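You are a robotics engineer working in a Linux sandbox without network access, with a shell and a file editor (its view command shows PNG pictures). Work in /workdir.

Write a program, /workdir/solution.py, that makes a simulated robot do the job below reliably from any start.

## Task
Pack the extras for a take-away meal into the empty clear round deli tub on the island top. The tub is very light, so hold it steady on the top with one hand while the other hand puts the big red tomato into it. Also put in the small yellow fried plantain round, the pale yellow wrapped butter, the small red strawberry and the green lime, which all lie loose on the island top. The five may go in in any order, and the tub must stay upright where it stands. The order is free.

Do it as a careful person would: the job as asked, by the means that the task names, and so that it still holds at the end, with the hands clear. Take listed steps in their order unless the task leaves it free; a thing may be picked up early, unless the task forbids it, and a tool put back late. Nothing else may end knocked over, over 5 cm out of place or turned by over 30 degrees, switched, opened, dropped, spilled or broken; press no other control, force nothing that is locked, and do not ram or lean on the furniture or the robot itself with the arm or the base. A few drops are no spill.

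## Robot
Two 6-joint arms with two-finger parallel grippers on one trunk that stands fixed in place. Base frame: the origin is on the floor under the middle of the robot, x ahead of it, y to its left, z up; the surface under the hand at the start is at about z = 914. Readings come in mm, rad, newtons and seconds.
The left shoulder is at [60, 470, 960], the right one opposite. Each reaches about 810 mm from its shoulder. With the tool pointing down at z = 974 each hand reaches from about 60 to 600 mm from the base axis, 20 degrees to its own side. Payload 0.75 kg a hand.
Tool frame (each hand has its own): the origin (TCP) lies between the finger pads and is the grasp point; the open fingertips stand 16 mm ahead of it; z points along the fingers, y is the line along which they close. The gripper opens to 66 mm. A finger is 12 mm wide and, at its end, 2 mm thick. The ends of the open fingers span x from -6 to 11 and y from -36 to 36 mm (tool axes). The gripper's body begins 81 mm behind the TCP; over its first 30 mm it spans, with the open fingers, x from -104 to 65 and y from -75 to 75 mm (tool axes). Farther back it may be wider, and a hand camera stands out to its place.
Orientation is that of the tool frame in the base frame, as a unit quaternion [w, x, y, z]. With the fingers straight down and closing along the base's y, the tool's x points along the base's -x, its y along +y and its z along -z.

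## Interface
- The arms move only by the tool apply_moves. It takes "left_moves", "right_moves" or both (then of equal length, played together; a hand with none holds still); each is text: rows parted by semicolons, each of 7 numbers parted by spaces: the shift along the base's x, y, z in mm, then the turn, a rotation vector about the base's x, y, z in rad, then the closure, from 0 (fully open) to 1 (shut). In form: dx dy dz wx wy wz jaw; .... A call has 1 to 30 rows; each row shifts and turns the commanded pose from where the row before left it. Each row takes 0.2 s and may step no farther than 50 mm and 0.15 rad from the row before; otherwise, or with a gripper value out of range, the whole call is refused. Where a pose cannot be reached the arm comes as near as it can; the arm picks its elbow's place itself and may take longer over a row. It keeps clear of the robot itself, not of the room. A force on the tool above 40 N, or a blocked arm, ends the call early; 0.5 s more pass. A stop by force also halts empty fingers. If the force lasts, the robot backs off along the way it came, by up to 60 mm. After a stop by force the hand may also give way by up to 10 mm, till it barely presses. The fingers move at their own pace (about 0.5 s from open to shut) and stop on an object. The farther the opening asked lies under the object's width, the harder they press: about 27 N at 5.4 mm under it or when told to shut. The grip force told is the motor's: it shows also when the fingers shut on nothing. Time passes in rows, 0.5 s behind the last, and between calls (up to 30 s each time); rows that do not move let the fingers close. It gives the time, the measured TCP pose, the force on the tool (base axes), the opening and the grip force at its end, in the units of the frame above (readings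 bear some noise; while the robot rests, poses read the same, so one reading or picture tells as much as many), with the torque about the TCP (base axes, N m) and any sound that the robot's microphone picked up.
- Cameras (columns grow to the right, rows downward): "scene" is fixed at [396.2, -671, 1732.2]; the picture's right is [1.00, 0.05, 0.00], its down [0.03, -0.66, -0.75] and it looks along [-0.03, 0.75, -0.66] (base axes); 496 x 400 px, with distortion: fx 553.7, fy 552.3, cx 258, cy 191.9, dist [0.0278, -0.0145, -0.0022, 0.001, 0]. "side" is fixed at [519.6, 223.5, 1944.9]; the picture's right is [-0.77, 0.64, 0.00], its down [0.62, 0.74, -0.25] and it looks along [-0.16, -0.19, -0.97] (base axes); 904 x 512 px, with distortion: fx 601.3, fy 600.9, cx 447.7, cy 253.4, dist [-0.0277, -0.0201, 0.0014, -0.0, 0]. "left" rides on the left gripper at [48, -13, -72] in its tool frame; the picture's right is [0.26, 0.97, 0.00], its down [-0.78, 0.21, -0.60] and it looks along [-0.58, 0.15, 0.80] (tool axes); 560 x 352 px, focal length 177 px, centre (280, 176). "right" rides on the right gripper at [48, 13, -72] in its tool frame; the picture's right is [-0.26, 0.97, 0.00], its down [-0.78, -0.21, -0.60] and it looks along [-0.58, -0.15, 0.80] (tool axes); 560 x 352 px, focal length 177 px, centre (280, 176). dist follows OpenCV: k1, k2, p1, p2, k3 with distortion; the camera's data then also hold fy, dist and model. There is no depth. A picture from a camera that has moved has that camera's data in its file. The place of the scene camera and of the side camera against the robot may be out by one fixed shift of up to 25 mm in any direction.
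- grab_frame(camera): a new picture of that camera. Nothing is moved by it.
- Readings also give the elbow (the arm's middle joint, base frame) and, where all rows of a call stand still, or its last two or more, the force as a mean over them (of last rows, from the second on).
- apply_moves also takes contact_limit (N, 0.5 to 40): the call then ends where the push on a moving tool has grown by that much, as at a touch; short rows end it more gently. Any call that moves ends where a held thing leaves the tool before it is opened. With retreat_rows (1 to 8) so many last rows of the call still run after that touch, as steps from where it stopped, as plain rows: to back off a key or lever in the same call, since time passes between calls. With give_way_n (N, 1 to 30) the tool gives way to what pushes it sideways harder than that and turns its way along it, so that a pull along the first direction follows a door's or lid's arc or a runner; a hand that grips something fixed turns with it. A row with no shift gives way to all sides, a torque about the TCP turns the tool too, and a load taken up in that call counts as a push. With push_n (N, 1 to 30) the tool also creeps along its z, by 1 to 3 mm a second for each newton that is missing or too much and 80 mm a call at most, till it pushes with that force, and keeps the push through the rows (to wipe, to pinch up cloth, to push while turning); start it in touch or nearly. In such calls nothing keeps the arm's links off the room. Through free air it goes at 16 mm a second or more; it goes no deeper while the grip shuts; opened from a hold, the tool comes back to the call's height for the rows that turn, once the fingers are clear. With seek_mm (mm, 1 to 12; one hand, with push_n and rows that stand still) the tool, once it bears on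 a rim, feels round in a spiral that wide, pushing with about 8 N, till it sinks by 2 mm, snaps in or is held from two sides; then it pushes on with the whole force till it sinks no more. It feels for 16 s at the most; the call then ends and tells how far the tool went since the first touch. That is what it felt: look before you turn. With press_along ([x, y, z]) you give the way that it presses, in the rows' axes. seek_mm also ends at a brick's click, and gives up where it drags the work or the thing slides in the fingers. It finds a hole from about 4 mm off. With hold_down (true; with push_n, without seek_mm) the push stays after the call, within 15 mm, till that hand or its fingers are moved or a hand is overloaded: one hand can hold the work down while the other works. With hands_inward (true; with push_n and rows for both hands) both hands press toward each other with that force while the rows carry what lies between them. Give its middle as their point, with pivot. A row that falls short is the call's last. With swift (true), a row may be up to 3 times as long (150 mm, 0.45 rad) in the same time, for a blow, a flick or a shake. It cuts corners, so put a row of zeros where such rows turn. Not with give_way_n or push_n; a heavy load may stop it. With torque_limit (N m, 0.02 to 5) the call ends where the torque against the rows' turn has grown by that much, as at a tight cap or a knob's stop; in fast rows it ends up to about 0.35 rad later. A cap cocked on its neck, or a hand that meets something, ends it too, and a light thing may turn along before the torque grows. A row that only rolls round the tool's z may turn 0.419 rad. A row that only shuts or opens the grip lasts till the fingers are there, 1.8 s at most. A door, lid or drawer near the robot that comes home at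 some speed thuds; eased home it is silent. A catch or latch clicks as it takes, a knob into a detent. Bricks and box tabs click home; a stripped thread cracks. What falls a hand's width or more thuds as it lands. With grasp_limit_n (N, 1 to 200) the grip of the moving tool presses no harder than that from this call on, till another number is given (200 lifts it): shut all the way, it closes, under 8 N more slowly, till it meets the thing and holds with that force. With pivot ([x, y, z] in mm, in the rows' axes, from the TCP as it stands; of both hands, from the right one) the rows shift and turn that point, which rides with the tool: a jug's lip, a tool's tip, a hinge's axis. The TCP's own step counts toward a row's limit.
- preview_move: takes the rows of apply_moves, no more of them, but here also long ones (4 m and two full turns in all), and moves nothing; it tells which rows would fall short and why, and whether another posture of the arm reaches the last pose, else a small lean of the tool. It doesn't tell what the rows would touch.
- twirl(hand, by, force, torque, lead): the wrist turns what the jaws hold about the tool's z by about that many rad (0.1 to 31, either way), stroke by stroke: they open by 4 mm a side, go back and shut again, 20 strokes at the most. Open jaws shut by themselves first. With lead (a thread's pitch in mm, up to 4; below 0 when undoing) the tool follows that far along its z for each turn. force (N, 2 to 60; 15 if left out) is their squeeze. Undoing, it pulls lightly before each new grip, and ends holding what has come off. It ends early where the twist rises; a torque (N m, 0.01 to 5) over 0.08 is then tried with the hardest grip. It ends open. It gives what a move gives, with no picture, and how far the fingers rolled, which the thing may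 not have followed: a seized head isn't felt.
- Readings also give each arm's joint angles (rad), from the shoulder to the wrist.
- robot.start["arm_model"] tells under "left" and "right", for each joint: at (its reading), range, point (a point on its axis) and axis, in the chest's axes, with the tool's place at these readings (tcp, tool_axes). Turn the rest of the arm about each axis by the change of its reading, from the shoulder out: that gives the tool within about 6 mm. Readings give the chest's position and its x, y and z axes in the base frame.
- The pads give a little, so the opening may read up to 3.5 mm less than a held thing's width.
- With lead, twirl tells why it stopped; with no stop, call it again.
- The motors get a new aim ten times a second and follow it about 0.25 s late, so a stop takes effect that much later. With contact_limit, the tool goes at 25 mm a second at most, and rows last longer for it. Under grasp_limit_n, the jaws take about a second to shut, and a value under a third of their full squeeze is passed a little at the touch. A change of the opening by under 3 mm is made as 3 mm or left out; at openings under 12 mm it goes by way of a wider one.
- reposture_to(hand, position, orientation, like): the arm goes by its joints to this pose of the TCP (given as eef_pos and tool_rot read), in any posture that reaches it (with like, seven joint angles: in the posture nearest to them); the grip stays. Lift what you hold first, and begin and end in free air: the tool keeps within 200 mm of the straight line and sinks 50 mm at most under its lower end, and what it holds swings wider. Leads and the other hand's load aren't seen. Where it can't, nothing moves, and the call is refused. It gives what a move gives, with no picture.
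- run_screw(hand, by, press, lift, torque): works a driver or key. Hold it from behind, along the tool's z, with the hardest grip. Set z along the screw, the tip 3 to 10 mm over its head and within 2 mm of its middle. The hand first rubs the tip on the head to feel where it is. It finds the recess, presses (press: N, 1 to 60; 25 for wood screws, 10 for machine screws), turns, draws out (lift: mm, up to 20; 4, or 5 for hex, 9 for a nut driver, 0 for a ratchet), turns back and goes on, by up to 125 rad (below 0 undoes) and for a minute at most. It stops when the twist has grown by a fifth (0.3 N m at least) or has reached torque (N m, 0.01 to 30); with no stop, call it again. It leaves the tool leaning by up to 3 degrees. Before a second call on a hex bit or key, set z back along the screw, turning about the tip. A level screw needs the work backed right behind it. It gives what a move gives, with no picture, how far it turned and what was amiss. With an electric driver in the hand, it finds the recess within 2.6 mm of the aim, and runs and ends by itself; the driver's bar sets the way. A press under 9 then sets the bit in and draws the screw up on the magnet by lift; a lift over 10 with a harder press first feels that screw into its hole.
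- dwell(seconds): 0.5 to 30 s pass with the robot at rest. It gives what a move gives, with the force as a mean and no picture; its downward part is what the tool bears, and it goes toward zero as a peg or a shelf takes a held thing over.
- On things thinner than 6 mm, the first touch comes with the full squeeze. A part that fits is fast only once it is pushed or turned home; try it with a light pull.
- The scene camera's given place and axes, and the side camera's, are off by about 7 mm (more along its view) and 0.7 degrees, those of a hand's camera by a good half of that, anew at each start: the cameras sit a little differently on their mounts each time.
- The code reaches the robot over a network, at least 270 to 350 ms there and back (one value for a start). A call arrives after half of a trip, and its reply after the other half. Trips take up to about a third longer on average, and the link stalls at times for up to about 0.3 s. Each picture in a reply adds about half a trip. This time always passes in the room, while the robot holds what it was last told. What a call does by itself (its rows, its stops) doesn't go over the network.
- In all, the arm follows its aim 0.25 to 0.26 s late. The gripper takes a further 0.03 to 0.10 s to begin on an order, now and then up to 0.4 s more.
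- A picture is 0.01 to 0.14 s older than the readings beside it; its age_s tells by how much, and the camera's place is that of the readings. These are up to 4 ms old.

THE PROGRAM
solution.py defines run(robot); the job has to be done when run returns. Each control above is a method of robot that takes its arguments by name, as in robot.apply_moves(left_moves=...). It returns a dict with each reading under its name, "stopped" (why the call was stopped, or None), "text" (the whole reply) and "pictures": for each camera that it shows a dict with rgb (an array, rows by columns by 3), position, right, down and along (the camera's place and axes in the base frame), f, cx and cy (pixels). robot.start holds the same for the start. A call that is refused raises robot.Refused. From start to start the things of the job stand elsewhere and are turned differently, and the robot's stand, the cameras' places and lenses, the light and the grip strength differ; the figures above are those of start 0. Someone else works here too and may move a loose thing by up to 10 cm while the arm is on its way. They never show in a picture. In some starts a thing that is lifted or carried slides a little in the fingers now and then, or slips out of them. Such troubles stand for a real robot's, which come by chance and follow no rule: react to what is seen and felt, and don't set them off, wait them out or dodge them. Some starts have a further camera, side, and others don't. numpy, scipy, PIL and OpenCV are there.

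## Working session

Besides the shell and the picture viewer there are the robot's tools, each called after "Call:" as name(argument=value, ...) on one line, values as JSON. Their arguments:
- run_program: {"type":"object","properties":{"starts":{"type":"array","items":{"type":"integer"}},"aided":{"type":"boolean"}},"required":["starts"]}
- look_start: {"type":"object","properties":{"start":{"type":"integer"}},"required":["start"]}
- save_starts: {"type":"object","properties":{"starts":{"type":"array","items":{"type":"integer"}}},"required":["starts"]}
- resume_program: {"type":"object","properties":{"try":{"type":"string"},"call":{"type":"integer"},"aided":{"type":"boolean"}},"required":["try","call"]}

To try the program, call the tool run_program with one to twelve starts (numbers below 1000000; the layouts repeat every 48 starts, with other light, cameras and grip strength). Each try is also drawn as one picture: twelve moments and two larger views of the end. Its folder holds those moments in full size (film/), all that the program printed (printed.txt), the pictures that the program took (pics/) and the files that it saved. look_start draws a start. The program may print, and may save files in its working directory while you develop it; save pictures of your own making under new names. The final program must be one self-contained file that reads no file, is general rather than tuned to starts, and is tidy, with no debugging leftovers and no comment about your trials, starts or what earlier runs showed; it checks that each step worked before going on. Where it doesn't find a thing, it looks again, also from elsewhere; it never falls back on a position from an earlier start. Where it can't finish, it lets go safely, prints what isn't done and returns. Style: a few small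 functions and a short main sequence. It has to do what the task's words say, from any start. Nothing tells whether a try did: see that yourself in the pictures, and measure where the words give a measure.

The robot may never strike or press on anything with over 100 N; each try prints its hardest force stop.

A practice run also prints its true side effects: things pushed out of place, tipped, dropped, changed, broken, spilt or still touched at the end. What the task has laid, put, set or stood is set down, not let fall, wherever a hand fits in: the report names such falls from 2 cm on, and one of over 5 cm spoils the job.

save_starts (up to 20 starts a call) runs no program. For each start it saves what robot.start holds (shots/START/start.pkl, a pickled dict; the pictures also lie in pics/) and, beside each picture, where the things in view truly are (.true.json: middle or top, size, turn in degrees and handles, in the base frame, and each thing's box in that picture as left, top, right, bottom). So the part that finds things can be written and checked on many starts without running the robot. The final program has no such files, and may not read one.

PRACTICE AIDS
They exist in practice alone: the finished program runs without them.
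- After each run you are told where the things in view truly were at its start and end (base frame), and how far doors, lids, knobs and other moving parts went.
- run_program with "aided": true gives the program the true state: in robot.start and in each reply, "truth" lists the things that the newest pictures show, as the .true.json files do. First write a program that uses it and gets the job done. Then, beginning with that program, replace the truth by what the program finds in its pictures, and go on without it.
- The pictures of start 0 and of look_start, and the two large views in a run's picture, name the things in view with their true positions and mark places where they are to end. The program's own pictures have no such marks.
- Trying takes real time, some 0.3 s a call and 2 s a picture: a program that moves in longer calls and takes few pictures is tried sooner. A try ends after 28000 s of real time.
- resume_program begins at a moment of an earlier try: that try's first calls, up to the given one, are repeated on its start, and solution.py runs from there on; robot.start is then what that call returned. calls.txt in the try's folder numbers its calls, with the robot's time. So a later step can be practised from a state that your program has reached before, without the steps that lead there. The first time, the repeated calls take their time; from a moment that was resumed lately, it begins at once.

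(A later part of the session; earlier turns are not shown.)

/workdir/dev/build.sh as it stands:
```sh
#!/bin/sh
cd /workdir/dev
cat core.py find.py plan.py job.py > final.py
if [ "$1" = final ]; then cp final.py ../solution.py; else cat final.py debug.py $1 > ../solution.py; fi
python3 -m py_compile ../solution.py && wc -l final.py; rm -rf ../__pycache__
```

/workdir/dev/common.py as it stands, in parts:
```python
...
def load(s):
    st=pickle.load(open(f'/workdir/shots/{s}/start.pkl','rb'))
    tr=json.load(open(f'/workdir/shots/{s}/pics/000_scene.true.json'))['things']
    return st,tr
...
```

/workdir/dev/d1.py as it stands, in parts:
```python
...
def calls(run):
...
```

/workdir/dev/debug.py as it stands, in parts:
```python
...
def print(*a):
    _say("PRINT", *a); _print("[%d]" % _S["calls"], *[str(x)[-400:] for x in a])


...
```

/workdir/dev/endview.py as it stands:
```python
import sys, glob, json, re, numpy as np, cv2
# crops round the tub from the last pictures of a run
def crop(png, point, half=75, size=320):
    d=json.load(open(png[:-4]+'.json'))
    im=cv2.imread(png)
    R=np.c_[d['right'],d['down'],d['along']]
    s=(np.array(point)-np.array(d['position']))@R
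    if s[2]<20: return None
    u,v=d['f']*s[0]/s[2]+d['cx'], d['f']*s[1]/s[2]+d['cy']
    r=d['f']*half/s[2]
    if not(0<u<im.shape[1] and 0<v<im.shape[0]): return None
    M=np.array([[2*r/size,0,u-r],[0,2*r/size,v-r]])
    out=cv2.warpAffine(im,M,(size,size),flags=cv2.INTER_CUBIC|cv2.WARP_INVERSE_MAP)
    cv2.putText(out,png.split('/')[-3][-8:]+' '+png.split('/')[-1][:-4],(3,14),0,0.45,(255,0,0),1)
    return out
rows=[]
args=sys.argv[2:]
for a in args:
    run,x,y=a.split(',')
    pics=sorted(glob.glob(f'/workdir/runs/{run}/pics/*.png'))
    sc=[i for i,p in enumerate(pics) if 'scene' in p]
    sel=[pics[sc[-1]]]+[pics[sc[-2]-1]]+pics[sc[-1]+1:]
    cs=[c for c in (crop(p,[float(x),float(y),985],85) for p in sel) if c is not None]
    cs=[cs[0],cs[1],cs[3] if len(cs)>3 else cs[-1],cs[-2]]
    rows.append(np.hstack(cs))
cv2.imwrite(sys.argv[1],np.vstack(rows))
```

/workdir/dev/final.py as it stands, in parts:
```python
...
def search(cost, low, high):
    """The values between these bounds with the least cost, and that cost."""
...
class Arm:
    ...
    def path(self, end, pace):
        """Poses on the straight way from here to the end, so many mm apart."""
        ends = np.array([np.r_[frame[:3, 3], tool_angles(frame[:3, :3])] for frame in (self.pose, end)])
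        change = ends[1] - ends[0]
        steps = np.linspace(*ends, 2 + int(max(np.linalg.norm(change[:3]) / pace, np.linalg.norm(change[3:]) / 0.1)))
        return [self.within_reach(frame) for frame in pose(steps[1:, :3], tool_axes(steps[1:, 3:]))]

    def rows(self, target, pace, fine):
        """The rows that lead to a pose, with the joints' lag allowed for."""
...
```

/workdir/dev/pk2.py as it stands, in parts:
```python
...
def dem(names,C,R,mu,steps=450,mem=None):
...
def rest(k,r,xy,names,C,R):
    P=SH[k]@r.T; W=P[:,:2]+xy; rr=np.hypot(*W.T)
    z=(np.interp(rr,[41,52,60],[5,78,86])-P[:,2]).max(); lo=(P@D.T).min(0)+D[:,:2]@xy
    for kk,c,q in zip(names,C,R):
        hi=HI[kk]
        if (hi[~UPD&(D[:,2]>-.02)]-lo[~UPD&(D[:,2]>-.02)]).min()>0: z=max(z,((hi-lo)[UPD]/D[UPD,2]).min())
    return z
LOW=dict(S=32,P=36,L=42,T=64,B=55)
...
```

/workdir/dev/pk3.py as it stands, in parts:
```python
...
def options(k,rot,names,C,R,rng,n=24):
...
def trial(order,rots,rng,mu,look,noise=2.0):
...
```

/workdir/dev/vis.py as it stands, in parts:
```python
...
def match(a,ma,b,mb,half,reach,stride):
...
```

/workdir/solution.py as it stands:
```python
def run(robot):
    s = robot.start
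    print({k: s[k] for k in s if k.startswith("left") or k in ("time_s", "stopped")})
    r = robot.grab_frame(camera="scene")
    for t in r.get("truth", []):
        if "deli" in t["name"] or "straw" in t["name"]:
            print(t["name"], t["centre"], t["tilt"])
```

```bash
cd /workdir/dev; ./build.sh; cat > e7.py <<'EOF'
# releases in the tub: asked - reached; end states
import pickle,sys,glob,re,numpy as np
np.set_printoptions(precision=0,suppress=True,linewidth=220)
J={}; E=[]
for run in sorted(sum([glob.glob('/workdir/runs/'+a+'*') for a in sys.argv[1:]],[]),key=lambda r:(r.split('_')[0],int(r.split('start')[1]))):
    start,C=pickle.load(open(run+'/calls.pkl','rb'))
    L=open(run+'/log.txt').read().split('\n')
    food=None
    for k,l in enumerate(L):
        if '== pack' in l: food=l.split()[-1]
        if '-- put_in' in l:
            for m in L[k+1:]:
                g=re.search(r'jaw \w+ ([\d.]+) -> ([\d.]+)',m)
                if g: J.setdefault(food,[]).append(round(float(g[1])-float(g[2]),1)); break
                if '--' in m or '==' in m: break
    T=C[-1][3]; tub=np.array([*T['deli tub']['centre'][:2],914])
    out=run.split('/')[-1].replace('start','')
    zs=[]
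    for f in ('strawberry','tomato','butter','lime','plantain'):
        p=np.array(T[f]['centre'])-tub; zs.append(p[2])
        out+=' | %s r%2.0f b%4.0f z%2.0f'%(f[0],np.hypot(*p[:2]),np.degrees(np.arctan2(p[1],p[0])),p[2])+(' t%3d'%T[f]['tilt'] if f[0] in 'bp' else '')
    E.append((max(zs),out,zs))
for f in J: print(f,sorted(J[f]))
for z,o,_ in sorted(E)[::-1][:22]: print(o)
Z=np.array([e[2] for e in E]); print(len(Z),'mean',Z.mean(0),'sd',Z.std(0)); print('max',np.sort(Z.max(1)))
EOF
python3 e7.py 019 020 021 022 024
```

```text
1103 final.py
strawberry [-0.3, -0.2, -0.1, -0.1, -0.1, -0.1, -0.1, -0.1, -0.1, -0.1, 0.0, 0.0, 0.0, 0.0, 0.0, 0.0, 0.0, 0.0, 0.0, 0.0, 0.0, 0.0, 0.0, 0.0, 0.0, 0.0, 0.0, 0.0, 0.0, 0.0, 0.0, 0.0, 0.1, 0.1, 0.1, 0.1, 0.1, 0.1, 0.1, 0.1, 0.1, 0.2, 0.2, 0.2, 0.2, 0.2, 0.2, 0.3]
tomato [-0.3, -0.1, -0.1, -0.1, 0.0, 0.0, 0.0, 0.0, 0.0, 0.1, 0.1, 0.1, 0.1, 0.1, 0.1, 0.2, 0.2, 0.2, 0.2, 0.2, 0.2, 0.2, 0.2, 0.2, 0.3, 0.3, 0.3, 0.3, 0.3, 0.3, 0.4, 0.4, 0.4, 0.4, 0.4, 0.5, 0.5, 0.6, 0.6, 0.6, 0.6, 0.9, 1.2, 1.3, 1.9, 3.7, 3.9, 5.0]
butter [-0.5, -0.5, -0.5, -0.5, -0.5, -0.3, -0.2, -0.2, -0.2, -0.2, -0.2, -0.2, -0.1, -0.1, -0.1, -0.1, -0.1, -0.1, -0.1, -0.1, -0.1, 0.0, 0.0, 0.0, 0.0, 0.0, 0.0, 0.0, 0.0, 0.0, 0.0, 0.0, 0.0, 0.0, 0.0, 0.1, 0.1, 0.1, 0.1, 0.1, 0.1, 0.2, 0.2, 0.2, 0.2, 0.3, 0.3, 0.3]
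lime [-0.3, -0.2, -0.2, -0.2, -0.1, -0.1, -0.1, -0.1, -0.1, -0.1, -0.1, 0.0, 0.0, 0.0, 0.0, 0.0, 0.0, 0.0, 0.0, 0.0, 0.0, 0.0, 0.0, 0.0, 0.0, 0.0, 0.0, 0.0, 0.0, 0.0, 0.0, 0.0, 0.1, 0.1, 0.1, 0.1, 0.1, 0.2, 0.2, 0.2, 0.2, 0.2, 0.2, 0.2, 0.3, 0.3, 0.4, 0.6]
plantain [-0.5, -0.3, -0.2, -0.2, -0.1, -0.1, -0.1, -0.1, -0.1, -0.1, -0.1, -0.1, -0.1, 0.0, 0.0, 0.0, 0.0, 0.0, 0.0, 0.0, 0.0, 0.0, 0.0, 0.0, 0.0, 0.0, 0.0, 0.0, 0.0, 0.0, 0.0, 0.1, 0.1, 0.1, 0.1, 0.1, 0.1, 0.1, 0.2, 0.2, 0.2, 0.2, 0.2, 0.2, 0.2, 0.3, 0.4, 0.4]
019_1 | s r28 b  39 z17 | t r14 b-135 z28 | b r17 b  17 z79 t 44 | l r27 b-141 z72 | p r39 b 149 z93 t 59
020_34 | s r29 b -27 z15 | t r13 b 122 z28 | b r 9 b-111 z73 t112 | l r36 b  30 z89 | p r37 b 103 z92 t 50
024_92 | s r28 b -17 z17 | t r13 b 135 z28 | b r21 b -65 z72 t 93 | l r27 b 176 z73 | p r42 b  60 z91 t 20
020_7 | s r27 b  36 z17 | t r16 b-104 z29 | b r16 b 125 z79 t 15 | l r30 b  -8 z87 | p r40 b -94 z89 t 26
021_25 | s r31 b -58 z19 | t r16 b 128 z28 | b r24 b  -9 z63 t111 | l r28 b 174 z67 | p r36 b-122 z88 t 25
021_18 | s r28 b -13 z17 | t r12 b 156 z28 | b r21 b -43 z79 t 64 | l r28 b-170 z74 | p r32 b 104 z88 t 62
019_5 | s r27 b -51 z17 | t r17 b 130 z28 | b r13 b -81 z74 t 92 | l r35 b  90 z88 | p r35 b   8 z88 t 42
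022_39 | s r26 b  16 z17 | t r13 b-167 z35 | b r23 b  40 z79 t 43 | l r30 b-131 z76 | p r33 b -51 z87 t 55
020_13 | s r28 b  38 z17 | t r16 b 173 z35 | b r23 b -47 z83 t 25 | l r28 b 122 z76 | p r38 b  53 z87 t 36
020_11 | s r28 b  52 z17 | t r16 b-173 z32 | b r18 b -22 z74 t 49 | l r29 b-176 z79 | p r35 b 110 z87 t 28
022_32 | s r27 b -48 z20 | t r16 b 112 z28 | b r19 b -93 z77 t 23 | l r27 b  56 z74 | p r33 b 136 z86 t 69
021_12 | s r28 b -38 z17 | t r12 b 149 z28 | b r29 b  27 z86 t 81 | l r22 b -93 z67 | p r28 b 163 z65 t  8
020_1 | s r27 b  66 z17 | t r11 b-139 z28 | b r24 b-112 z82 t 15 | l r27 b  45 z66 | p r33 b 119 z85 t 50
019_6 | s r26 b-173 z15 | t r14 b   4 z28 | b r24 b 138 z75 t 21 | l r26 b -13 z73 | p r32 b -95 z85 t 48
022_43 | s r30 b -63 z19 | t r14 b  82 z28 | b r25 b-153 z77 t 22 | l r25 b -26 z70 | p r30 b  73 z84 t 40
022_37 | s r28 b -92 z17 | t r14 b  73 z28 | b r23 b-124 z71 t 31 | l r27 b  84 z74 | p r34 b   0 z84 t 35
021_27 | s r29 b  36 z17 | t r16 b -86 z28 | b r24 b  97 z71 t 36 | l r27 b -56 z75 | p r31 b-143 z84 t 32
019_0 | s r33 b  92 z19 | t r12 b -14 z32 | b r24 b 114 z84 t 29 | l r31 b-105 z66 | p r30 b -23 z78 t 50
021_26 | s r26 b  58 z19 | t r13 b-108 z28 | b r23 b-130 z83 t  8 | l r27 b  45 z55 | p r30 b 107 z78 t 47
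022_42 | s r28 b -46 z17 | t r15 b  79 z29 | b r24 b-138 z72 t 33 | l r27 b  10 z71 | p r30 b 104 z82 t 57
022_41 | s r31 b  -6 z19 | t r15 b-113 z32 | b r24 b  55 z54 t134 | l r28 b 157 z82 | p r30 b-104 z71 t 12
022_35 | s r30 b  33 z17 | t r 9 b-103 z28 | b r26 b-111 z82 t 13 | l r26 b  54 z61 | p r32 b 122 z81 t 35
48 mean [17. 29. 74. 71. 78.] sd [1. 2. 6. 7. 8.]
max [72. 73. 74. 74. 74. 74. 74. 75. 75. 75. 75. 75. 76. 76. 76. 76. 76. 76. 77. 78. 78. 79. 79. 79. 79. 81. 82. 82. 82. 83. 84. 84. 84. 84. 85. 85. 86. 86. 87. 87. 87. 88. 88. 88. 89. 91. 92. 93.]
```

```bash
cd /workdir; ls runs | tr '\n' ' '; echo; for r in $(ls runs | sed 's/_.*//' | uniq); do d=$(ls -d runs/${r}_* | head -1); echo "$r: $(grep -o 'Food("[a-z]*"' $d/solution.py | tr -d '\n' | sed 's/Food("//g')"; done; cat dev/pk3.py; cat dev/pk2.py; python3 -c "import mujoco" ; which gcc g++ cc clang; nproc; python3 -c "import numba"
```

```text
004_start0 005_start0 006_start8 007_start15 008_start2 009_start2 010_start2 011_start2 012_start2 013_start15 013_start20 013_start3 013_start8 014_start0 014_start15 014_start17 014_start2 014_start20 014_start3 014_start6 014_start8 015_start0 015_start2 015_start8 016_start15 016_start2 016_start3 016_start8 017_start0 017_start15 017_start20 017_start8 018_start20 018_start8 019_start0 019_start1 019_start17 019_start20 019_start3 019_start4 019_start5 019_start6 020_start1 020_start11 020_start13 020_start21 020_start23 020_start33 020_start34 020_start36 020_start5 020_start6 020_start7 020_start9 021_start10 021_start12 021_start14 021_start16 021_start18 021_start19 021_start22 021_start24 021_start25 021_start26 021_start27 021_start28 022_start29 022_start30 022_start31 022_start32 022_start35 022_start37 022_start38 022_start39 022_start40 022_start41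 022_start42 022_start43 023_start100 023_start104 023_start111 023_start113 023_start116 023_start92 023_start93 023_start94 023_start95 023_start96 023_start98 023_start99 024_start111 024_start116 024_start92 024_start95 025_start116 026_start116 027_start116 
004: 
005: 
006: 
007: 
008: strawberry"tomato"butter"lime"plantain"
009: strawberry"tomato"butter"lime"plantain"
010: 
011: strawberry"tomato"butter"lime"plantain"
012: strawberry"tomato"butter"lime"plantain"
013: strawberry"tomato"butter"plantain"lime"
014: strawberry"tomato"butter"lime"plantain"
015: strawberry"tomato"butter"lime"plantain"
016: strawberry"tomato"butter"lime"plantain"
017: strawberry"tomato"butter"lime"plantain"
018: strawberry"tomato"butter"lime"plantain"
019: strawberry"tomato"butter"lime"plantain"
020: strawberry"tomato"butter"lime"plantain"
021: strawberry"tomato"butter"lime"plantain"
022: strawberry"tomato"butter"lime"plantain"
023: strawberry"tomato"butter"lime"plantain"
024: strawberry"tomato"butter"lime"plantain"
025: 
026: 
027: 
import os
os.environ['OMP_NUM_THREADS']=os.environ['OPENBLAS_NUM_THREADS']='1'
exec(open('pk2.py').read().split("def trial")[0])
def options(k,rot,names,C,R,rng,n=24):
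    global HI
    HI={kk:(SH[kk]@q.T@D.T).max(0)+D@c for kk,c,q in zip(names,C,R)}
    out=[]
    for a in rng.uniform(0,1)+np.arange(n)*2*np.pi/n:
        u=np.array([np.cos(a),np.sin(a)]); r=Rt.from_rotvec([0,0,a+np.pi/2]).as_matrix()@rot
        ext=((SH[k]@r.T)[:,:2]@u).max(); best=None
        for rr in np.array([40,42,44,46,48,50,52])-ext:
            z=rest(k,r,u*rr,names,C,R); c=max(z,LOW[k]-12)-0.5*rr+rng.normal()*.7
            if best is None or c<best[0]: best=(c,u*rr,r,z)
        out.append(best)
    return out
def trial(order,rots,rng,mu,look,noise=2.0):
    names,C,R=[],[],[]; mem={}
    for i,k in enumerate(order):
        def rot(k):
            p,q=np.radians(rots.get(k,(0,0)))   # pitch about the radial axis, roll outward about the tangential one
            return Rt.from_rotvec([q,0,0]).as_matrix()@Rt.from_rotvec([0,p,0]).as_matrix()@Rt.from_rotvec([0,0,flip]).as_matrix()
        flip=np.pi*rng.integers(2)
        opts=options(k,rot(k),names,C,R,rng)
        if look and i==3:
            opts=[(max(o[0]+.5*np.hypot(*o[1]),min(p[3] for p in options(order[4],rot(order[4]),names+[k],C+[np.r_[o[1],o[3]]],R+[o[2]],rng)))+.1*o[0],*o[1:]) for o in sorted(opts,key=lambda o:o[0])[:10]]
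        best=min(opts,key=lambda o:o[0])
        xy=best[1]+rng.normal(size=2)*noise; r=Rt.from_rotvec(rng.normal(size=3)*.12).as_matrix()@best[2]
        options(k,rot(k),names,C,R,rng,1)
        xy=xy*min(1,(np.hypot(*best[1])+1)/np.hypot(*xy))
        z=max(rest(k,r,xy,names,C,R)+3,LOW[k])
        names.append(k); C.append(np.r_[xy,z]); R.append(r); mem=dem(names,C,R,mu,mem=mem)
    z={k:(c+r@[0,0,6*(k=='B')])[2] for k,c,r in zip(names,C,R)}
    return [z[k] for k in 'TSBPL']+[np.hypot(*C[names.index('B')][:2])]
if __name__=='__main__':
    N=int(sys.argv[1])
    for spec in sys.argv[2:]:
        order,rots,look=eval(spec); rng=np.random.default_rng(0); t0=time.time()
        out=np.array([trial(order,rots,rng,0.7,look) for _ in range(N)])
        print(spec,'med TSBPL rB',np.median(out,0),'max pct 10/50/75/90',np.percentile(out[:,:5].max(1),[10,50,75,90]),'%.0fs'%(time.time()-t0),flush=True)
exec(open('pk.py').read().split("if __name__")[0])
# small DEM with friction
INERT=dict(T=300,B=380,L=200,P=150,S=70)
def dem(names,C,R,mu,steps=450,mem=None):
    n=len(names); V=np.zeros((n,6)); m=np.array([MASS[k]/40 for k in names]); I=m*np.array([INERT[k] for k in names]); g=0.012; K=0.12
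    mem={} if mem is None else mem
    for it in range(steps):
        P=[SH[k]@r.T for k,r in zip(names,R)]
        S=[np.float32(p)@D.T for p in P]; hi=[s.max(0)+D@c for s,c in zip(S,C)]; lo=[s.min(0)+D@c for s,c in zip(S,C)]
        F=np.zeros((n,6)); F[:,2]=-g*m; con=[]
        for i in range(n):
            W=P[i]+C[i]; r=np.hypot(W[:,0],W[:,1])+1e-9
            d=np.where(W[:,2]<78,r-rad(W[:,2]),r-52-(W[:,2]-78)*1.0)
            if d.max()>0:
                sec=np.int32((np.arctan2(W[:,1],W[:,0])+np.pi)/(np.pi/4))
                for s in set(sec[d>0]):
                    k=np.where(sec==s,d,-1).argmax(); nn=np.r_[-W[k,:2]/r[k],.15 if W[k,2]<78 else 1.]; ln=np.linalg.norm(nn)
                    con.append(((i,'w',s),i,-1,W[k],nn/ln,d[k]/ln))
            d=5-W[:,2]
            if d.max()>0:
                w=np.maximum(d,0); con.append(((i,'f'),i,-1,w@W/w.sum(),np.array([0,0,1.]),d.max()))
            for j in range(i):
                o=hi[j]-lo[i]; k=o.argmin()
                if o[k]>0:
                    wi=np.exp(-(S[i][:,k]-S[i][:,k].min())/.7); wj=np.exp((S[j][:,k]-S[j][:,k].max())/.7)
                    pi=wi@P[i]/wi.sum()+C[i]; pj=wj@P[j]/wj.sum()+C[j]
                    p=pj if names[i]=='P' else pi if names[j]=='P' else (pi+pj)/2
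                    con.append(((i,j),i,j,p,np.float64(D[k]),o[k]))
        new={}
        for key,i,j,p,nn,d in con:
            v=V[i,:3]+cr(V[i,3:],p-C[i]); me=m[i]
            if j>=0: v=v-V[j,:3]-cr(V[j,3:],p-C[j]); me=min(me,m[j])
            me=max(min(me,1),.4); vn=v@nn; fn=max(K*me*d-0.25*me*vn,0); vt=v-vn*nn
            s=mem.get(key,0)+vt; s=s-(s@nn)*nn; ft=-0.3*K*me*s-0.06*me*vt; l=np.linalg.norm(ft)
            if l>mu*fn: ft*=mu*fn/l; s=-ft/(0.3*K*me)
            new[key]=s; f=fn*nn+ft
            F[i,:3]+=f; F[i,3:]+=cr(p-C[i],f)
            if j>=0: F[j,:3]-=f; F[j,3:]-=cr(p-C[j],f)
        mem=new
        V=0.995*V+np.c_[F[:,:3]/m[:,None],F[:,3:]/I[:,None]]; V[:,3:]*=0.99
        for i in range(n): C[i]=C[i]+V[i,:3]; R[i]=Rt.from_rotvec(V[i,3:]).as_matrix()@R[i]
        if it>80 and np.abs(V*[1,1,1,20,20,20]).max()<0.006: break
    return mem
def cr(a,b): return np.array([a[1]*b[2]-a[2]*b[1],a[2]*b[0]-a[0]*b[2],a[0]*b[1]-a[1]*b[0]])
UPD=D[:,2]>0.02
def rest(k,r,xy,names,C,R):
    P=SH[k]@r.T; W=P[:,:2]+xy; rr=np.hypot(*W.T)
    z=(np.interp(rr,[41,52,60],[5,78,86])-P[:,2]).max(); lo=(P@D.T).min(0)+D[:,:2]@xy
    for kk,c,q in zip(names,C,R):
        hi=HI[kk]
        if (hi[~UPD&(D[:,2]>-.02)]-lo[~UPD&(D[:,2]>-.02)]).min()>0: z=max(z,((hi-lo)[UPD]/D[UPD,2]).min())
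    return z
LOW=dict(S=32,P=36,L=42,T=64,B=55)
def trial(order,rng,mu,ttilt=0,noise=2.0):
    global HI
    names,C,R=[],[],[]; mem={}
    for k in order:
        HI={kk:(SH[kk]@q.T@D.T).max(0)+D@c for kk,c,q in zip(names,C,R)}
        best=None
        for a in rng.uniform(0,1)+np.arange(24)*np.pi/12:
            u=np.array([np.cos(a),np.sin(a)]); r=Rt.from_rotvec([0,0,a+np.pi/2]).as_matrix()
            if k=='T': r=r@Rt.from_rotvec([np.radians(ttilt),0,0]).as_matrix()
            ext=((SH[k]@r.T)[:,:2]@u).max()
            for rr in np.array([40,43,46,49,52])-ext:
                z=rest(k,r,u*rr,names,C,R); c=max(z,LOW[k]-12)-0.5*rr+rng.normal()*1.0
                if best is None or c<best[0]: best=(c,u*rr,r)
        xy=best[1]+rng.normal(size=2)*noise; r=Rt.from_rotvec(rng.normal(size=3)*.15).as_matrix()@best[2]
        z=max(rest(k,r,xy,names,C,R)+4,LOW[k])
        names.append(k); C.append(np.r_[xy,z]); R.append(r); mem=dem(names,C,R,mu,mem=mem)
    return max(c[2] for c in C),show(names,C,R)
if __name__=='__main__':
    mu=float(sys.argv[1]); N=int(sys.argv[2])
    for spec in sys.argv[3:]:
        order,t=spec[:5],int(spec[5:] or 0); rng=np.random.default_rng(0); t0=time.time()
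        out=sorted(trial(order,rng,mu,t) for _ in range(N))
        print(spec,'mu',mu,np.array([o[0] for o in out]),'%.0fs'%(time.time()-t0)); print('     ',out[1][1]); print('     ',out[N//2][1],flush=True)
2which: no gcc in (/usr/local/sbin:/usr/local/bin:/usr/sbin:/usr/bin:/sbin:/bin)
which: no g++ in (/usr/local/sbin:/usr/local/bin:/usr/sbin:/usr/bin:/sbin:/bin)
which: no cc in (/usr/local/sbin:/usr/local/bin:/usr/sbin:/usr/bin:/sbin:/bin)
which: no clang in (/usr/local/sbin:/usr/local/bin:/usr/sbin:/usr/bin:/sbin:/bin)
Traceback (most recent call last):
  File "<string>", line 1, in <module>
    import numba
ModuleNotFoundError: No module named 'numba'
```

```bash
cd /workdir; python3 dev/endview.py /workdir/dev/end1.png 024_start92,481,105 $(python3 - <<'EOF'
import pickle
for r in ['019_start1','020_start34','020_start7']:
    s,C=pickle.load(open('/workdir/runs/'+r+'/calls.pkl','rb')); c=C[-1][3]['deli tub']['centre']; print(f'{r},{c[0]},{c[1]}')
EOF
)
```

```text
(no output)
```

View /workdir/dev/end1.png

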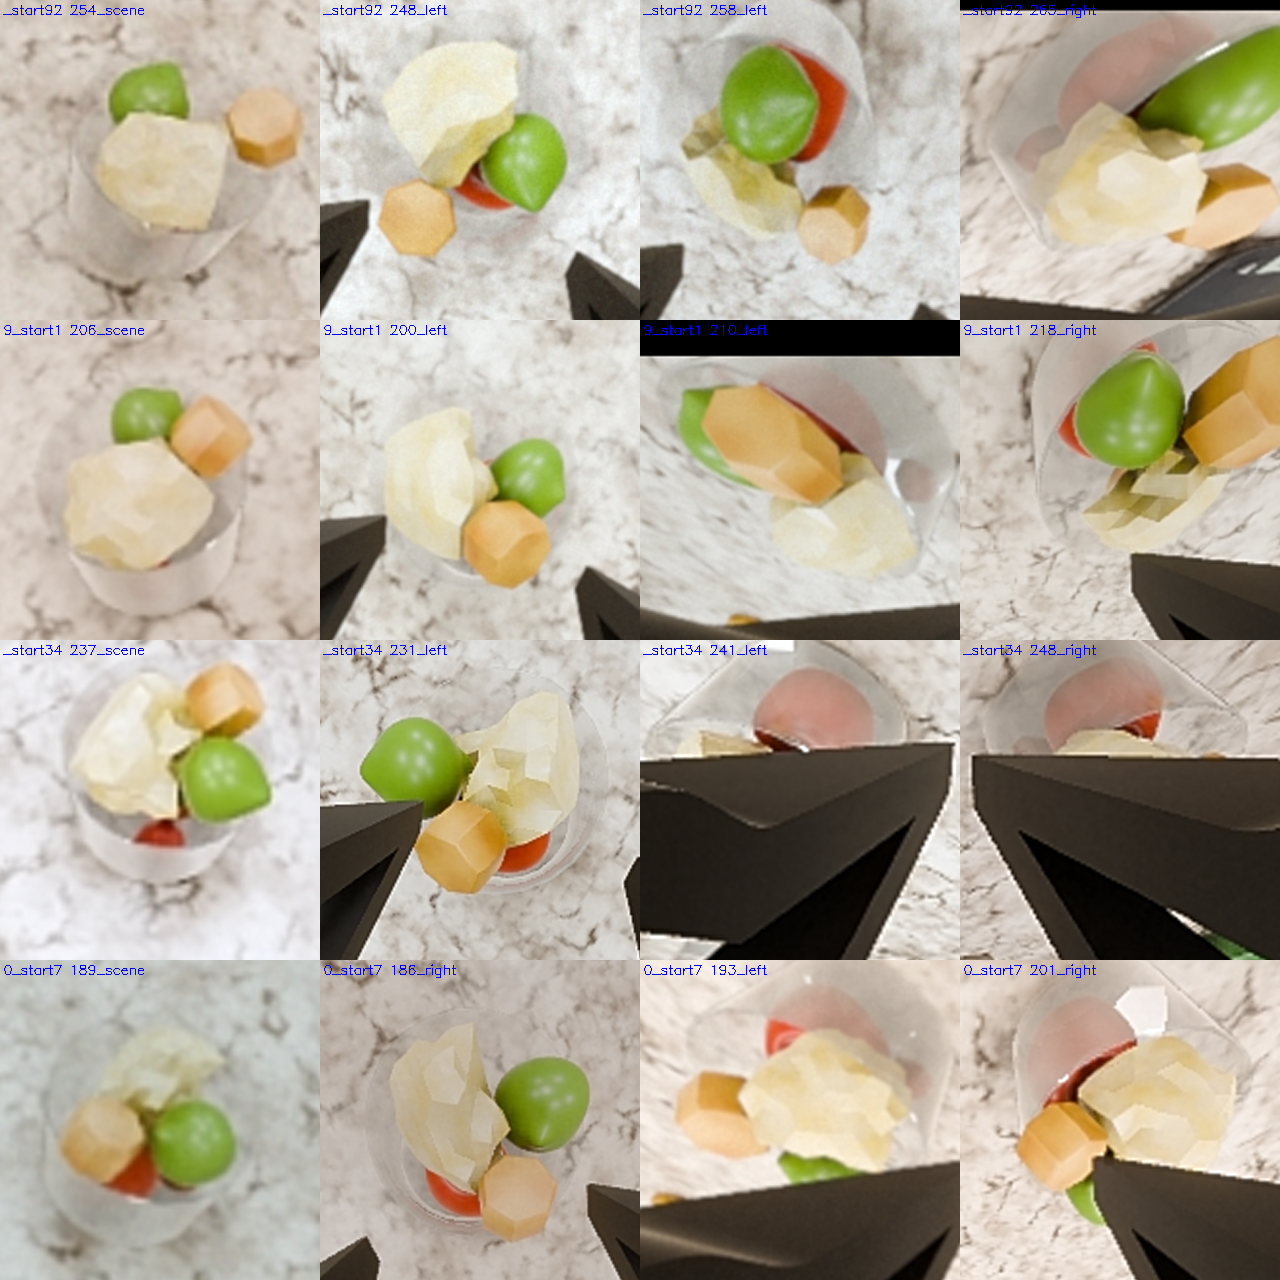

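```bash
cd /workdir/dev; cat pk.py | head -40; (timeout 550 python3 pk3.py 16 "'STBLP',{},0" "'PTBLS',{},0" "'TPBLS',{},0" "'TLBPS',{},0" > o1.txt &  timeout 550 python3 pk3.py 16 "'BTLPS',{},0" "'LPTBS',{},0" "'LPBTS',{},0" "'BPTLS',{},0" > o2.txt; wait); cat o1.txt o2.txt
```

```text
import numpy as np, sys, time
from scipy.spatial.transform import Rotation as Rt
np.set_printoptions(precision=0,suppress=True,linewidth=200)
def fib(n):
    z=np.linspace(-1,1,n+2)[1:-1]; a=2.39996*np.arange(n); r=np.sqrt(1-z*z); return np.c_[r*np.cos(a),r*np.sin(a),z]
U=fib(200)
def sq(h,p): return U/(np.abs(U)**p).sum(1)[:,None]**(1/p)*h
def tomato():
    r=np.hypot(U[:,0],U[:,1]); P=U/((r**2.5+np.abs(U[:,2])**2.5)**(1/2.5))[:,None]*[29.3,28.5,24.5]
    P[:,:2]*=(1+0.08*np.minimum(P[:,2]-6,0)/24)[:,None]; return P
def butter():
    return np.load("/workdir/dev/butter_pts.npy")+[0,0,6]
def butter0():
    P=sq(np.array([37,24.5,31]),2.15); P[:,:2]*=(1-0.10*np.maximum(P[:,2]+8,0)/31)[:,None]; return P
a=np.arange(8)*np.pi/4; b=np.arange(12)*np.pi/6
SH=dict(T=tomato(),B=butter(),L=U*[21.5,24.5,20.5],P=np.array([[19*np.cos(t),19*np.sin(t),z] for t in a for z in (-14,14)]),
  S=np.array([[r*np.cos(t),r*np.sin(t),z] for t in b for r,z in((10,-13),(13,-6),(12,3),(7,10),(2,13))]))
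MASS=dict(T=90,B=50,L=45,P=25,S=10)
D=np.float32(fib(1500))
def rad(z): return 41+(np.minimum(z,78)-5)*11/73
WALL=np.array([[np.cos(t),np.sin(t),0] for t in np.arange(24)*np.pi/12])
RING=np.r_[[np.r_[52*w[:2],78] for w in np.array([[np.cos(t),np.sin(t),0] for t in np.arange(72)*np.pi/36])]]
def relax(names,C,R,iters=500,g=0.02,free=None,lock=(),weights=None,noise=0.0,rng=None):
    C=[c.copy() for c in C]; R=[r.copy() for r in R]; n=len(names); V=np.zeros((n,6))
    for it in range(iters):
        P=[SH[k]@r.T for k,r in zip(names,R)]
        S=[np.float32(p)@D.T for p in P]; hi=[s.max(0)+D@c for s,c in zip(S,C)]; lo=[s.min(0)+D@c for s,c in zip(S,C)]
        F=np.zeros((n,6)); pen=0
        for i in range(n):
            F[i,2]-=g*(weights(names[i],C[i][2]) if weights else MASS[names[i]]/40)
            W=P[i]+C[i]; r=np.hypot(W[:,0],W[:,1])+1e-9
            d=np.where(W[:,2]<80,r-rad(W[:,2]),np.minimum(r-52-(W[:,2]-80)*1.0,9)); m=d>0
            if m.any():
                nn=np.c_[-W[m,:2]/r[m,None],np.where(W[m,2]<80,.15,1.)]; f=nn*(d[m]*d[m].max()/d[m].sum())[:,None]
                F[i,:3]+=f.sum(0); F[i,3:]+=np.cross(P[i][m],f).sum(0); pen=max(pen,d.max())
            d=5-W[:,2]; m=d>0
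            if m.any():
                f=np.outer(d[m]*d[m].max()/d[m].sum(),[0,0,1]); F[i,:3]+=f.sum(0); F[i,3:]+=np.cross(P[i][m],f).sum(0)
            for j in range(i):
                o=hi[j]-lo[i]; k=o.argmin()
'STBLP',{},0 med TSBPL rB [31. 18. 78. 69. 73. 25.] max pct 10/50/75/90 [75. 78. 79. 83.] 17s
'PTBLS',{},0 med TSBPL rB [47. 18. 91. 19. 86. 27.] max pct 10/50/75/90 [89. 91. 93. 95.] 22s
'TPBLS',{},0 med TSBPL rB [29. 74. 84. 52. 69. 26.] max pct 10/50/75/90 [81. 84. 85. 85.] 23s
'TLBPS',{},0 med TSBPL rB [29. 60. 86. 75. 58. 25.] max pct 10/50/75/90 [84. 86. 86. 88.] 24s
'BTLPS',{},0 med TSBPL rB [72. 58. 36. 83. 80. 14.] max pct 10/50/75/90 [79. 83. 85. 87.] 26s
'LPTBS',{},0 med TSBPL rB [57. 33. 95. 19. 25. 30.] max pct 10/50/75/90 [92. 95. 96. 99.] 24s
'LPBTS',{},0 med TSBPL rB [79. 32. 66. 19. 25. 22.] max pct 10/50/75/90 [76. 79. 80. 82.] 24s
'BPTLS',{},0 med TSBPL rB [76. 63. 36. 37. 78. 15.] max pct 10/50/75/90 [77. 81. 83. 83.] 22s
```

```bash
cd /workdir/dev; cat > orders.py <<'EOF'
import itertools,subprocess,sys
exec(open('pk3.py').read().split("if __name__")[0])
half=int(sys.argv[1])
for n,o in enumerate(itertools.permutations('STBLP')):
    o=''.join(o)
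    if n%2!=half or o.index('S') not in (0,1,4): continue
    rng=np.random.default_rng(0)
    out=np.array([trial(o,{},rng,0.7,0) for _ in range(8)])
    print(o,'med TSBPL rB',np.median(out,0),'max pct 10/50/75/90',np.percentile(out[:,:5].max(1),[10,50,75,90]),flush=True)
EOF
(python3 orders.py 0 > oa.txt &); (python3 orders.py 1 > ob.txt &)
cat > e8.py <<'EOF'
# per food: state at release and after
import pickle,sys,glob,re,numpy as np
np.set_printoptions(precision=0,suppress=True,linewidth=220)
food=sys.argv[1]; rows=[]
for run in sorted(sum([glob.glob('/workdir/runs/'+a+'*') for a in sys.argv[2:]],[]),key=lambda r:(r.split('_')[0],int(r.split('start')[1]))):
    start,C=pickle.load(open(run+'/calls.pkl','rb'))
    L=open(run+'/log.txt').read().split('\n')
    num=lambda l:int(re.match(r'\[ *(\d+)',l).group(1))
    cur=None; last=None
    for k,l in enumerate(L):
        if '== pack' in l: cur=l.split()[-1]
        if '-- put_in' in l and cur==food: last=k
    low=[l for l in L[last:] if 'lowered' in l][0]; n0=num(low)
    n1=num([l for l in L[last:] if 'check_packed' in l][0])+3
    def st(n,f=food):
        T=C[n-1][3]; p=np.array(T[f]['centre'])-[*T['deli tub']['centre'][:2],914]
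        return np.hypot(*p[:2]),np.degrees(np.arctan2(p[1],p[0])),p[2],T[f]['tilt']
    a,b,c=st(n0),st(n1),st(len(C)); ang=np.array(re.findall(r'\[([^\]]*)\]',low)[2].split(),float)
    mx=max(st(len(C),f)[2] for f in ('butter','lime','plantain'))
    rows.append((mx,'%-7s lean%3.0f rel r%2.0f z%3.0f t%3d | rest r%2.0f db%4.0f z%2.0f t%3d opp%4.0f | end r%2.0f z%2.0f | max %d'%(run.split('/')[-1].replace('start',''),np.hypot(*ang[:2]),a[0],a[2],a[3],b[0],(b[1]-a[1]+180)%360-180,b[2],b[3],abs((b[1]-st(n1,'tomato')[1])%360-180),c[0],c[2],mx)))
for r in sorted(rows): print(r[1])
EOF
python3 e8.py butter 019 020 021 022 024
```

```text
022_31  lean 63 rel r24 z 87 t 57 | rest r18 db  10 z71 t 48 opp   2 | end r21 z71 | max 72
019_4   lean 36 rel r16 z 83 t 37 | rest r24 db  20 z72 t 30 opp  29 | end r26 z73 | max 73
019_3   lean 38 rel r13 z 79 t 51 | rest r21 db -25 z68 t 61 opp  35 | end r23 z67 | max 74
020_23  lean 23 rel r29 z106 t 24 | rest r22 db  57 z77 t 24 opp  18 | end r26 z74 | max 74
020_5   lean 53 rel r21 z 89 t 62 | rest r25 db  -1 z73 t 70 opp  12 | end r27 z74 | max 74
020_6   lean 37 rel r28 z106 t 38 | rest r23 db   0 z73 t 32 opp  24 | end r24 z74 | max 74
021_28  lean 46 rel r31 z108 t 47 | rest r25 db  73 z73 t 29 opp  44 | end r26 z74 | max 74
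020_36  lean 37 rel r24 z112 t 29 | rest r25 db   2 z75 t 28 opp  28 | end r26 z75 | max 75
021_22  lean 29 rel r29 z105 t 29 | rest r26 db -17 z74 t 27 opp  36 | end r27 z75 | max 75
024_111 lean 49 rel r29 z107 t 28 | rest r25 db  -5 z77 t 19 opp  40 | end r25 z75 | max 75
024_116 lean 60 rel r23 z 92 t 59 | rest r25 db -14 z74 t 26 opp  18 | end r25 z75 | max 75
024_95  lean 37 rel r27 z110 t 37 | rest r17 db  39 z75 t 28 opp  26 | end r25 z70 | max 75
019_17  lean  8 rel r16 z 85 t 12 | rest r26 db -16 z74 t 32 opp  20 | end r25 z74 | max 76
021_14  lean 43 rel r27 z108 t 42 | rest r18 db  43 z79 t 24 opp  12 | end r26 z76 | max 76
021_16  lean 45 rel r26 z107 t 44 | rest r15 db  56 z80 t 13 opp  20 | end r25 z76 | max 76
021_19  lean 24 rel r31 z108 t 24 | rest r22 db  20 z77 t 24 opp  43 | end r26 z76 | max 76
022_29  lean 41 rel r29 z107 t 31 | rest r24 db  -6 z73 t 31 opp  42 | end r25 z72 | max 76
022_30  lean 32 rel r30 z105 t 30 | rest r21 db  14 z79 t 28 opp  55 | end r24 z73 | max 76
019_20  lean 60 rel r22 z 88 t 58 | rest r18 db  18 z76 t 79 opp  10 | end r21 z76 | max 77
021_10  lean 58 rel r23 z 93 t 55 | rest r18 db  12 z78 t 47 opp  32 | end r25 z75 | max 78
022_38  lean 29 rel r27 z103 t 29 | rest r27 db -24 z78 t 31 opp  42 | end r26 z78 | max 78
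020_21  lean 35 rel r31 z108 t 32 | rest r23 db   9 z72 t 42 opp   7 | end r25 z71 | max 79
020_33  lean 45 rel r33 z111 t 36 | rest r26 db  -6 z80 t 39 opp  31 | end r28 z79 | max 79
020_9   lean 34 rel r22 z 81 t 82 | rest r26 db  -2 z63 t114 opp  49 | end r26 z63 | max 79
022_40  lean 36 rel r29 z108 t 32 | rest r25 db -15 z70 t 36 opp  15 | end r26 z69 | max 79
021_24  lean 41 rel r27 z109 t 31 | rest r25 db  -1 z75 t 35 opp   4 | end r26 z72 | max 81
022_35  lean 14 rel r29 z104 t 15 | rest r24 db  17 z82 t 13 opp 170 | end r26 z82 | max 82
022_41  lean 29 rel r23 z 99 t 76 | rest r24 db  14 z53 t134 opp   3 | end r24 z54 | max 82
022_42  lean 29 rel r32 z106 t 30 | rest r25 db -11 z72 t 40 opp  32 | end r24 z72 | max 82
021_26  lean 22 rel r33 z102 t 18 | rest r23 db  -2 z84 t  3 opp 180 | end r23 z83 | max 83
019_0   lean 17 rel r18 z 92 t 24 | rest r24 db -14 z84 t 31 opp  52 | end r24 z84 | max 84
021_27  lean 28 rel r24 z105 t 25 | rest r24 db   7 z72 t 35 opp   6 | end r24 z71 | max 84
022_37  lean 38 rel r33 z114 t 41 | rest r19 db  12 z73 t 29 opp   1 | end r23 z71 | max 84
022_43  lean 31 rel r30 z105 t 26 | rest r24 db  -1 z77 t 21 opp  53 | end r25 z77 | max 84
019_6   lean 35 rel r16 z 82 t 29 | rest r22 db -25 z76 t 18 opp  40 | end r24 z75 | max 85
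020_1   lean 21 rel r29 z102 t 20 | rest r23 db   5 z82 t 15 opp 145 | end r24 z82 | max 85
021_12  lean 29 rel r34 z108 t 33 | rest r28 db -25 z86 t 82 opp  61 | end r29 z86 | max 86
022_32  lean 40 rel r30 z106 t 40 | rest r18 db  39 z77 t 26 opp   9 | end r19 z77 | max 86
020_11  lean 54 rel r21 z 92 t 54 | rest r18 db  15 z73 t 52 opp  33 | end r18 z74 | max 87
020_13  lean 37 rel r29 z106 t 38 | rest r20 db  49 z83 t 34 opp  22 | end r23 z83 | max 87
022_39  lean 39 rel r21 z108 t 39 | rest r22 db -15 z79 t 43 opp  13 | end r23 z79 | max 87
019_5   lean 29 rel r14 z 75 t 82 | rest r14 db   0 z76 t 93 opp  37 | end r13 z74 | max 88
021_18  lean 57 rel r26 z 91 t 56 | rest r20 db   3 z80 t 64 opp  12 | end r21 z79 | max 88
021_25  lean 43 rel r22 z 91 t103 | rest r25 db  -4 z62 t110 opp  38 | end r24 z63 | max 88
020_7   lean 29 rel r30 z105 t 30 | rest r18 db -92 z79 t 26 opp  38 | end r16 z79 | max 89
024_92  lean 58 rel r23 z 88 t 62 | rest r22 db -17 z74 t 93 opp  22 | end r21 z72 | max 91
020_34  lean 36 rel r 6 z 91 t108 | rest r 6 db  99 z74 t106 opp  42 | end r 9 z73 | max 92
019_1   lean 26 rel r16 z 88 t 27 | rest r19 db -13 z83 t 27 opp  19 | end r17 z79 | max 93
```

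```bash
cd /workdir/dev; sleep 400; cat oa.txt ob.txt | awk '{s=$0; sub(/.*90 \[/,"",s); gsub(/[\]\[]/,"",s); split(s,a," "); print a[2]+a[4], $0}' | sort -n | head -24; wc -l oa.txt ob.txt; pgrep -f orders.py
```

```text
159 LPBTS med TSBPL rB [78. 36. 66. 19. 25. 22.] max pct 10/50/75/90 [76. 78. 80. 81.]
160 TSBPL med TSBPL rB [29. 18. 78. 64. 75. 24.] max pct 10/50/75/90 [75. 78. 80. 82.]
161 PLBTS med TSBPL rB [78. 28. 66. 19. 25. 22.] max pct 10/50/75/90 [76. 78. 79. 83.]
161 TBPLS med TSBPL rB [29. 78. 74. 64. 74. 26.] max pct 10/50/75/90 [74. 78. 80. 83.]
162 STBLP med TSBPL rB [30. 18. 76. 72. 73. 25.] max pct 10/50/75/90 [76. 79. 80. 83.]
164 SBPTL med TSBPL rB [81. 18. 36. 44. 78. 15.] max pct 10/50/75/90 [81. 82. 82. 82.]
164 SLPBT med TSBPL rB [78. 18. 71. 27. 25. 24.] max pct 10/50/75/90 [76. 78. 82. 86.]
164 TSBLP med TSBPL rB [29. 18. 78. 70. 72. 24.] max pct 10/50/75/90 [75. 78. 80. 86.]
165 BPTLS med TSBPL rB [75. 59. 36. 37. 75. 15.] max pct 10/50/75/90 [73. 82. 82. 83.]
165 SBPLT med TSBPL rB [82. 18. 36. 44. 71. 15.] max pct 10/50/75/90 [80. 82. 82. 83.]
165 STBPL med TSBPL rB [30. 18. 76. 66. 79. 25.] max pct 10/50/75/90 [75. 79. 83. 86.]
165 TBLPS med TSBPL rB [29. 81. 74. 65. 72. 26.] max pct 10/50/75/90 [76. 81. 82. 84.]
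166 BLTPS med TSBPL rB [82. 70. 36. 72. 55. 15.] max pct 10/50/75/90 [78. 82. 83. 84.]
166 BSPLT med TSBPL rB [82. 18. 36. 42. 67. 15.] max pct 10/50/75/90 [81. 82. 83. 84.]
166 BSPTL med TSBPL rB [76. 18. 36. 40. 80. 15.] max pct 10/50/75/90 [77. 81. 82. 85.]
166 LSPBT med TSBPL rB [81. 18. 70. 27. 25. 23.] max pct 10/50/75/90 [76. 81. 83. 85.]
166 SPLBT med TSBPL rB [82. 18. 69. 19. 32. 22.] max pct 10/50/75/90 [75. 82. 83. 84.]
167 BSLTP med TSBPL rB [83. 18. 36. 72. 54. 15.] max pct 10/50/75/90 [79. 83. 83. 84.]
167 SBLTP med TSBPL rB [82. 18. 36. 71. 58. 15.] max pct 10/50/75/90 [81. 82. 84. 85.]
168 BSTPL med TSBPL rB [69. 18. 36. 71. 84. 15.] max pct 10/50/75/90 [83. 84. 84. 84.]
169 BPLTS med TSBPL rB [83. 66. 36. 40. 67. 14.] max pct 10/50/75/90 [81. 83. 83. 86.]
169 BSTLP med TSBPL rB [69. 18. 36. 77. 81. 15.] max pct 10/50/75/90 [78. 83. 84. 86.]
169 BTPLS med TSBPL rB [69. 19. 36. 72. 84. 16.] max pct 10/50/75/90 [83. 84. 84. 85.]
169 TPBLS med TSBPL rB [29. 74. 84. 52. 71. 26.] max pct 10/50/75/90 [82. 84. 85. 85.]
  24 oa.txt
  48 ob.txt
  72 total
```

```bash
cd /workdir/dev; cat > pk4.py <<'EOF'
import os,pickle
os.environ['OMP_NUM_THREADS']=os.environ['OPENBLAS_NUM_THREADS']='1'
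src=open('pk3.py').read().split("def trial(order,rots")[0]
src2=open('pk2.py').read().split("def trial")[0]
src2=src2.replace("def dem(names,C,R,mu,steps=450,mem=None):","def dem(names,C,R,mu,steps=450,mem=None,push=None):")
src2=src2.replace("        mem=new\n","        mem=new\n        if push: push(it,C,R,V,F,m)\n").replace("if it>80 and","if not push and it>80 and")
exec(src2); exec(src.split("\n",3)[3])
def place(k,names,C,R,mem,rng,mu,rot,look=None,noise=2.0,rnoise=.12):
    opts=options(k,rot,names,C,R,rng)
    if look:
        opts=[(max(o[0]+.5*np.hypot(*o[1]),min(p[3] for p in options(look,np.eye(3),names+[k],C+[np.r_[o[1],o[3]]],R+[o[2]],rng)))+.1*o[0],*o[1:]) for o in sorted(opts,key=lambda o:o[0])[:12]]
    best=min(opts,key=lambda o:o[0])
    xy=best[1]+rng.normal(size=2)*noise; r=Rt.from_rotvec(rng.normal(size=3)*rnoise).as_matrix()@best[2]
    options(k,rot,names,C,R,rng,1)
    xy=xy*min(1,(np.hypot(*best[1])+1)/np.hypot(*xy))
    z=max(rest(k,r,xy,names,C,R)+3,LOW[k])
    names.append(k); C.append(np.r_[xy,z]); R.append(r); return dem(names,C,R,mu,mem=mem)
def heights(names,C,R):
    z={k:(c+r@[0,0,6*(k=='B')])[2] for k,c,r in zip(names,C,R)}; return np.array([z[k] for k in 'BLP'])
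def tuck(i,names,C,R,mem,mu,force=8,depth=70,inward=0.3,steps=500,maxtravel=25,lock=True):
    c0=C[i].copy()
    if c0[2]<depth+3: return mem
    d=np.r_[-c0[:2]/np.hypot(*c0[:2])*inward,-1]; L=min(c0[2]-depth,maxtravel)
    def push(it,C,R,V,F,m):
        aim=c0+d*L*min(it/(steps*.7),1); f=(aim-C[i])*0.012*1.0
        n=np.linalg.norm(f); f*=min(1,force*0.012/(n+1e-9)); F[i,:3]+=f-0.1*m[i]*V[i,:3]
        if lock: V[i,3:]*=0.5
    mem=dem(names,C,R,mu,steps,mem,push); return dem(names,C,R,mu,mem=mem)
def base(seed,mu,toppled):
    rng=np.random.default_rng(seed); names,C,R,mem=[],[],[],{}
    for k in 'ST': mem=place(k,names,C,R,mem,rng,mu,np.eye(3))
    flip=Rt.from_rotvec([0,0,np.pi*rng.integers(2)]).as_matrix()
    rot=Rt.from_rotvec([0,rng.uniform(-.7,.7),0]).as_matrix()@Rt.from_rotvec([np.pi/2*toppled*rng.choice([-1,1]),0,0]).as_matrix()@flip
    mem=place('B',names,C,R,mem,rng,mu,rot,noise=3,rnoise=.2)
    return names,C,R,mem
import copy
def variant(state,seed,mu,order='LP',look=False,tucks='',**k):
    names,C,R,mem=copy.deepcopy(state); rng=np.random.default_rng(seed+1000)
    if 'B' in tucks: mem=tuck(2,names,C,R,mem,mu,**{**k,'inward':-0.6,'depth':C[2][2]-12})
    for n,f in enumerate(order):
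        rot=Rt.from_rotvec([0,rng.uniform(-.6,.6),0]).as_matrix()
        mem=place(f,names,C,R,mem,rng,mu,rot,look=order[1] if look and n==0 else None,noise=2.5)
        if f in tucks: mem=tuck(len(names)-1,names,C,R,mem,mu,**k)
    return heights(names,C,R)
if __name__=='__main__':
    toppled=int(sys.argv[1]); mu=float(sys.argv[2]); N=int(sys.argv[3]); fn=f'base_{toppled}_{mu}_{N}.pkl'
    S=pickle.load(open(fn,'rb')) if os.path.exists(fn) else [base(s,mu,toppled) for s in range(N)]; pickle.dump(S,open(fn,'wb'))
    for spec in sys.argv[4:]:
        t0=time.time(); out=np.array([variant(st,s,mu,**eval('dict(%s)'%spec)) for s,st in enumerate(S)])
        print('top',toppled,'mu',mu,'%-40s'%spec,'mean BLP',out.mean(0),'max pct 10/50/75/90/100',np.percentile(out.max(1),[10,50,75,90,100]),'%.0fs'%(time.time()-t0),flush=True)
EOF
for t in 0 1; do (timeout 570 python3 pk4.py $t 0.8 24 "" "order='PL'" "look=1" "tucks='P'" "tucks='LP'" "tucks='BLP'" "order='PL',tucks='L'" > o$t.txt &) ; done; sleep 330; cat o0.txt o1.txt
```

```text
top 0 mu 0.8                                          mean BLP [77. 72. 74.] max pct 10/50/75/90/100 [75. 79. 81. 85. 90.] 13s
top 0 mu 0.8 order='PL'                               mean BLP [77. 78. 65.] max pct 10/50/75/90/100 [77. 79. 82. 84. 88.] 14s
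top 0 mu 0.8 look=1                                   mean BLP [77. 72. 74.] max pct 10/50/75/90/100 [76. 78. 80. 88. 93.] 22s
top 0 mu 0.8 tucks='P'                                mean BLP [77. 71. 71.] max pct 10/50/75/90/100 [73. 78. 79. 80. 88.] 29s
top 0 mu 0.8 tucks='LP'                               mean BLP [77. 71. 72.] max pct 10/50/75/90/100 [74. 78. 79. 82. 88.] 35s
top 0 mu 0.8 tucks='BLP'                              mean BLP [76. 72. 71.] max pct 10/50/75/90/100 [72. 78. 79. 80. 94.] 52s
top 0 mu 0.8 order='PL',tucks='L'                     mean BLP [77. 77. 65.] max pct 10/50/75/90/100 [76. 78. 80. 83. 88.] 41s
top 1 mu 0.8                                          mean BLP [72. 89. 88.] max pct 10/50/75/90/100 [ 88.  92.  95.  97. 100.] 21s
top 1 mu 0.8 order='PL'                               mean BLP [72. 95. 75.] max pct 10/50/75/90/100 [ 91.  96.  98.  99. 100.] 20s
top 1 mu 0.8 look=1                                   mean BLP [72. 87. 90.] max pct 10/50/75/90/100 [87. 92. 93. 95. 99.] 26s
top 1 mu 0.8 tucks='P'                                mean BLP [72. 88. 84.] max pct 10/50/75/90/100 [87. 92. 94. 95. 98.] 49s
top 1 mu 0.8 tucks='LP'                               mean BLP [72. 86. 85.] max pct 10/50/75/90/100 [82. 91. 93. 94. 98.] 72s
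top 1 mu 0.8 tucks='BLP'                              mean BLP [71. 88. 84.] max pct 10/50/75/90/100 [85. 90. 93. 94. 98.] 85s
top 1 mu 0.8 order='PL',tucks='L'                     mean BLP [72. 93. 74.] max pct 10/50/75/90/100 [ 88.  95.  97.  97. 100.] 45s
```

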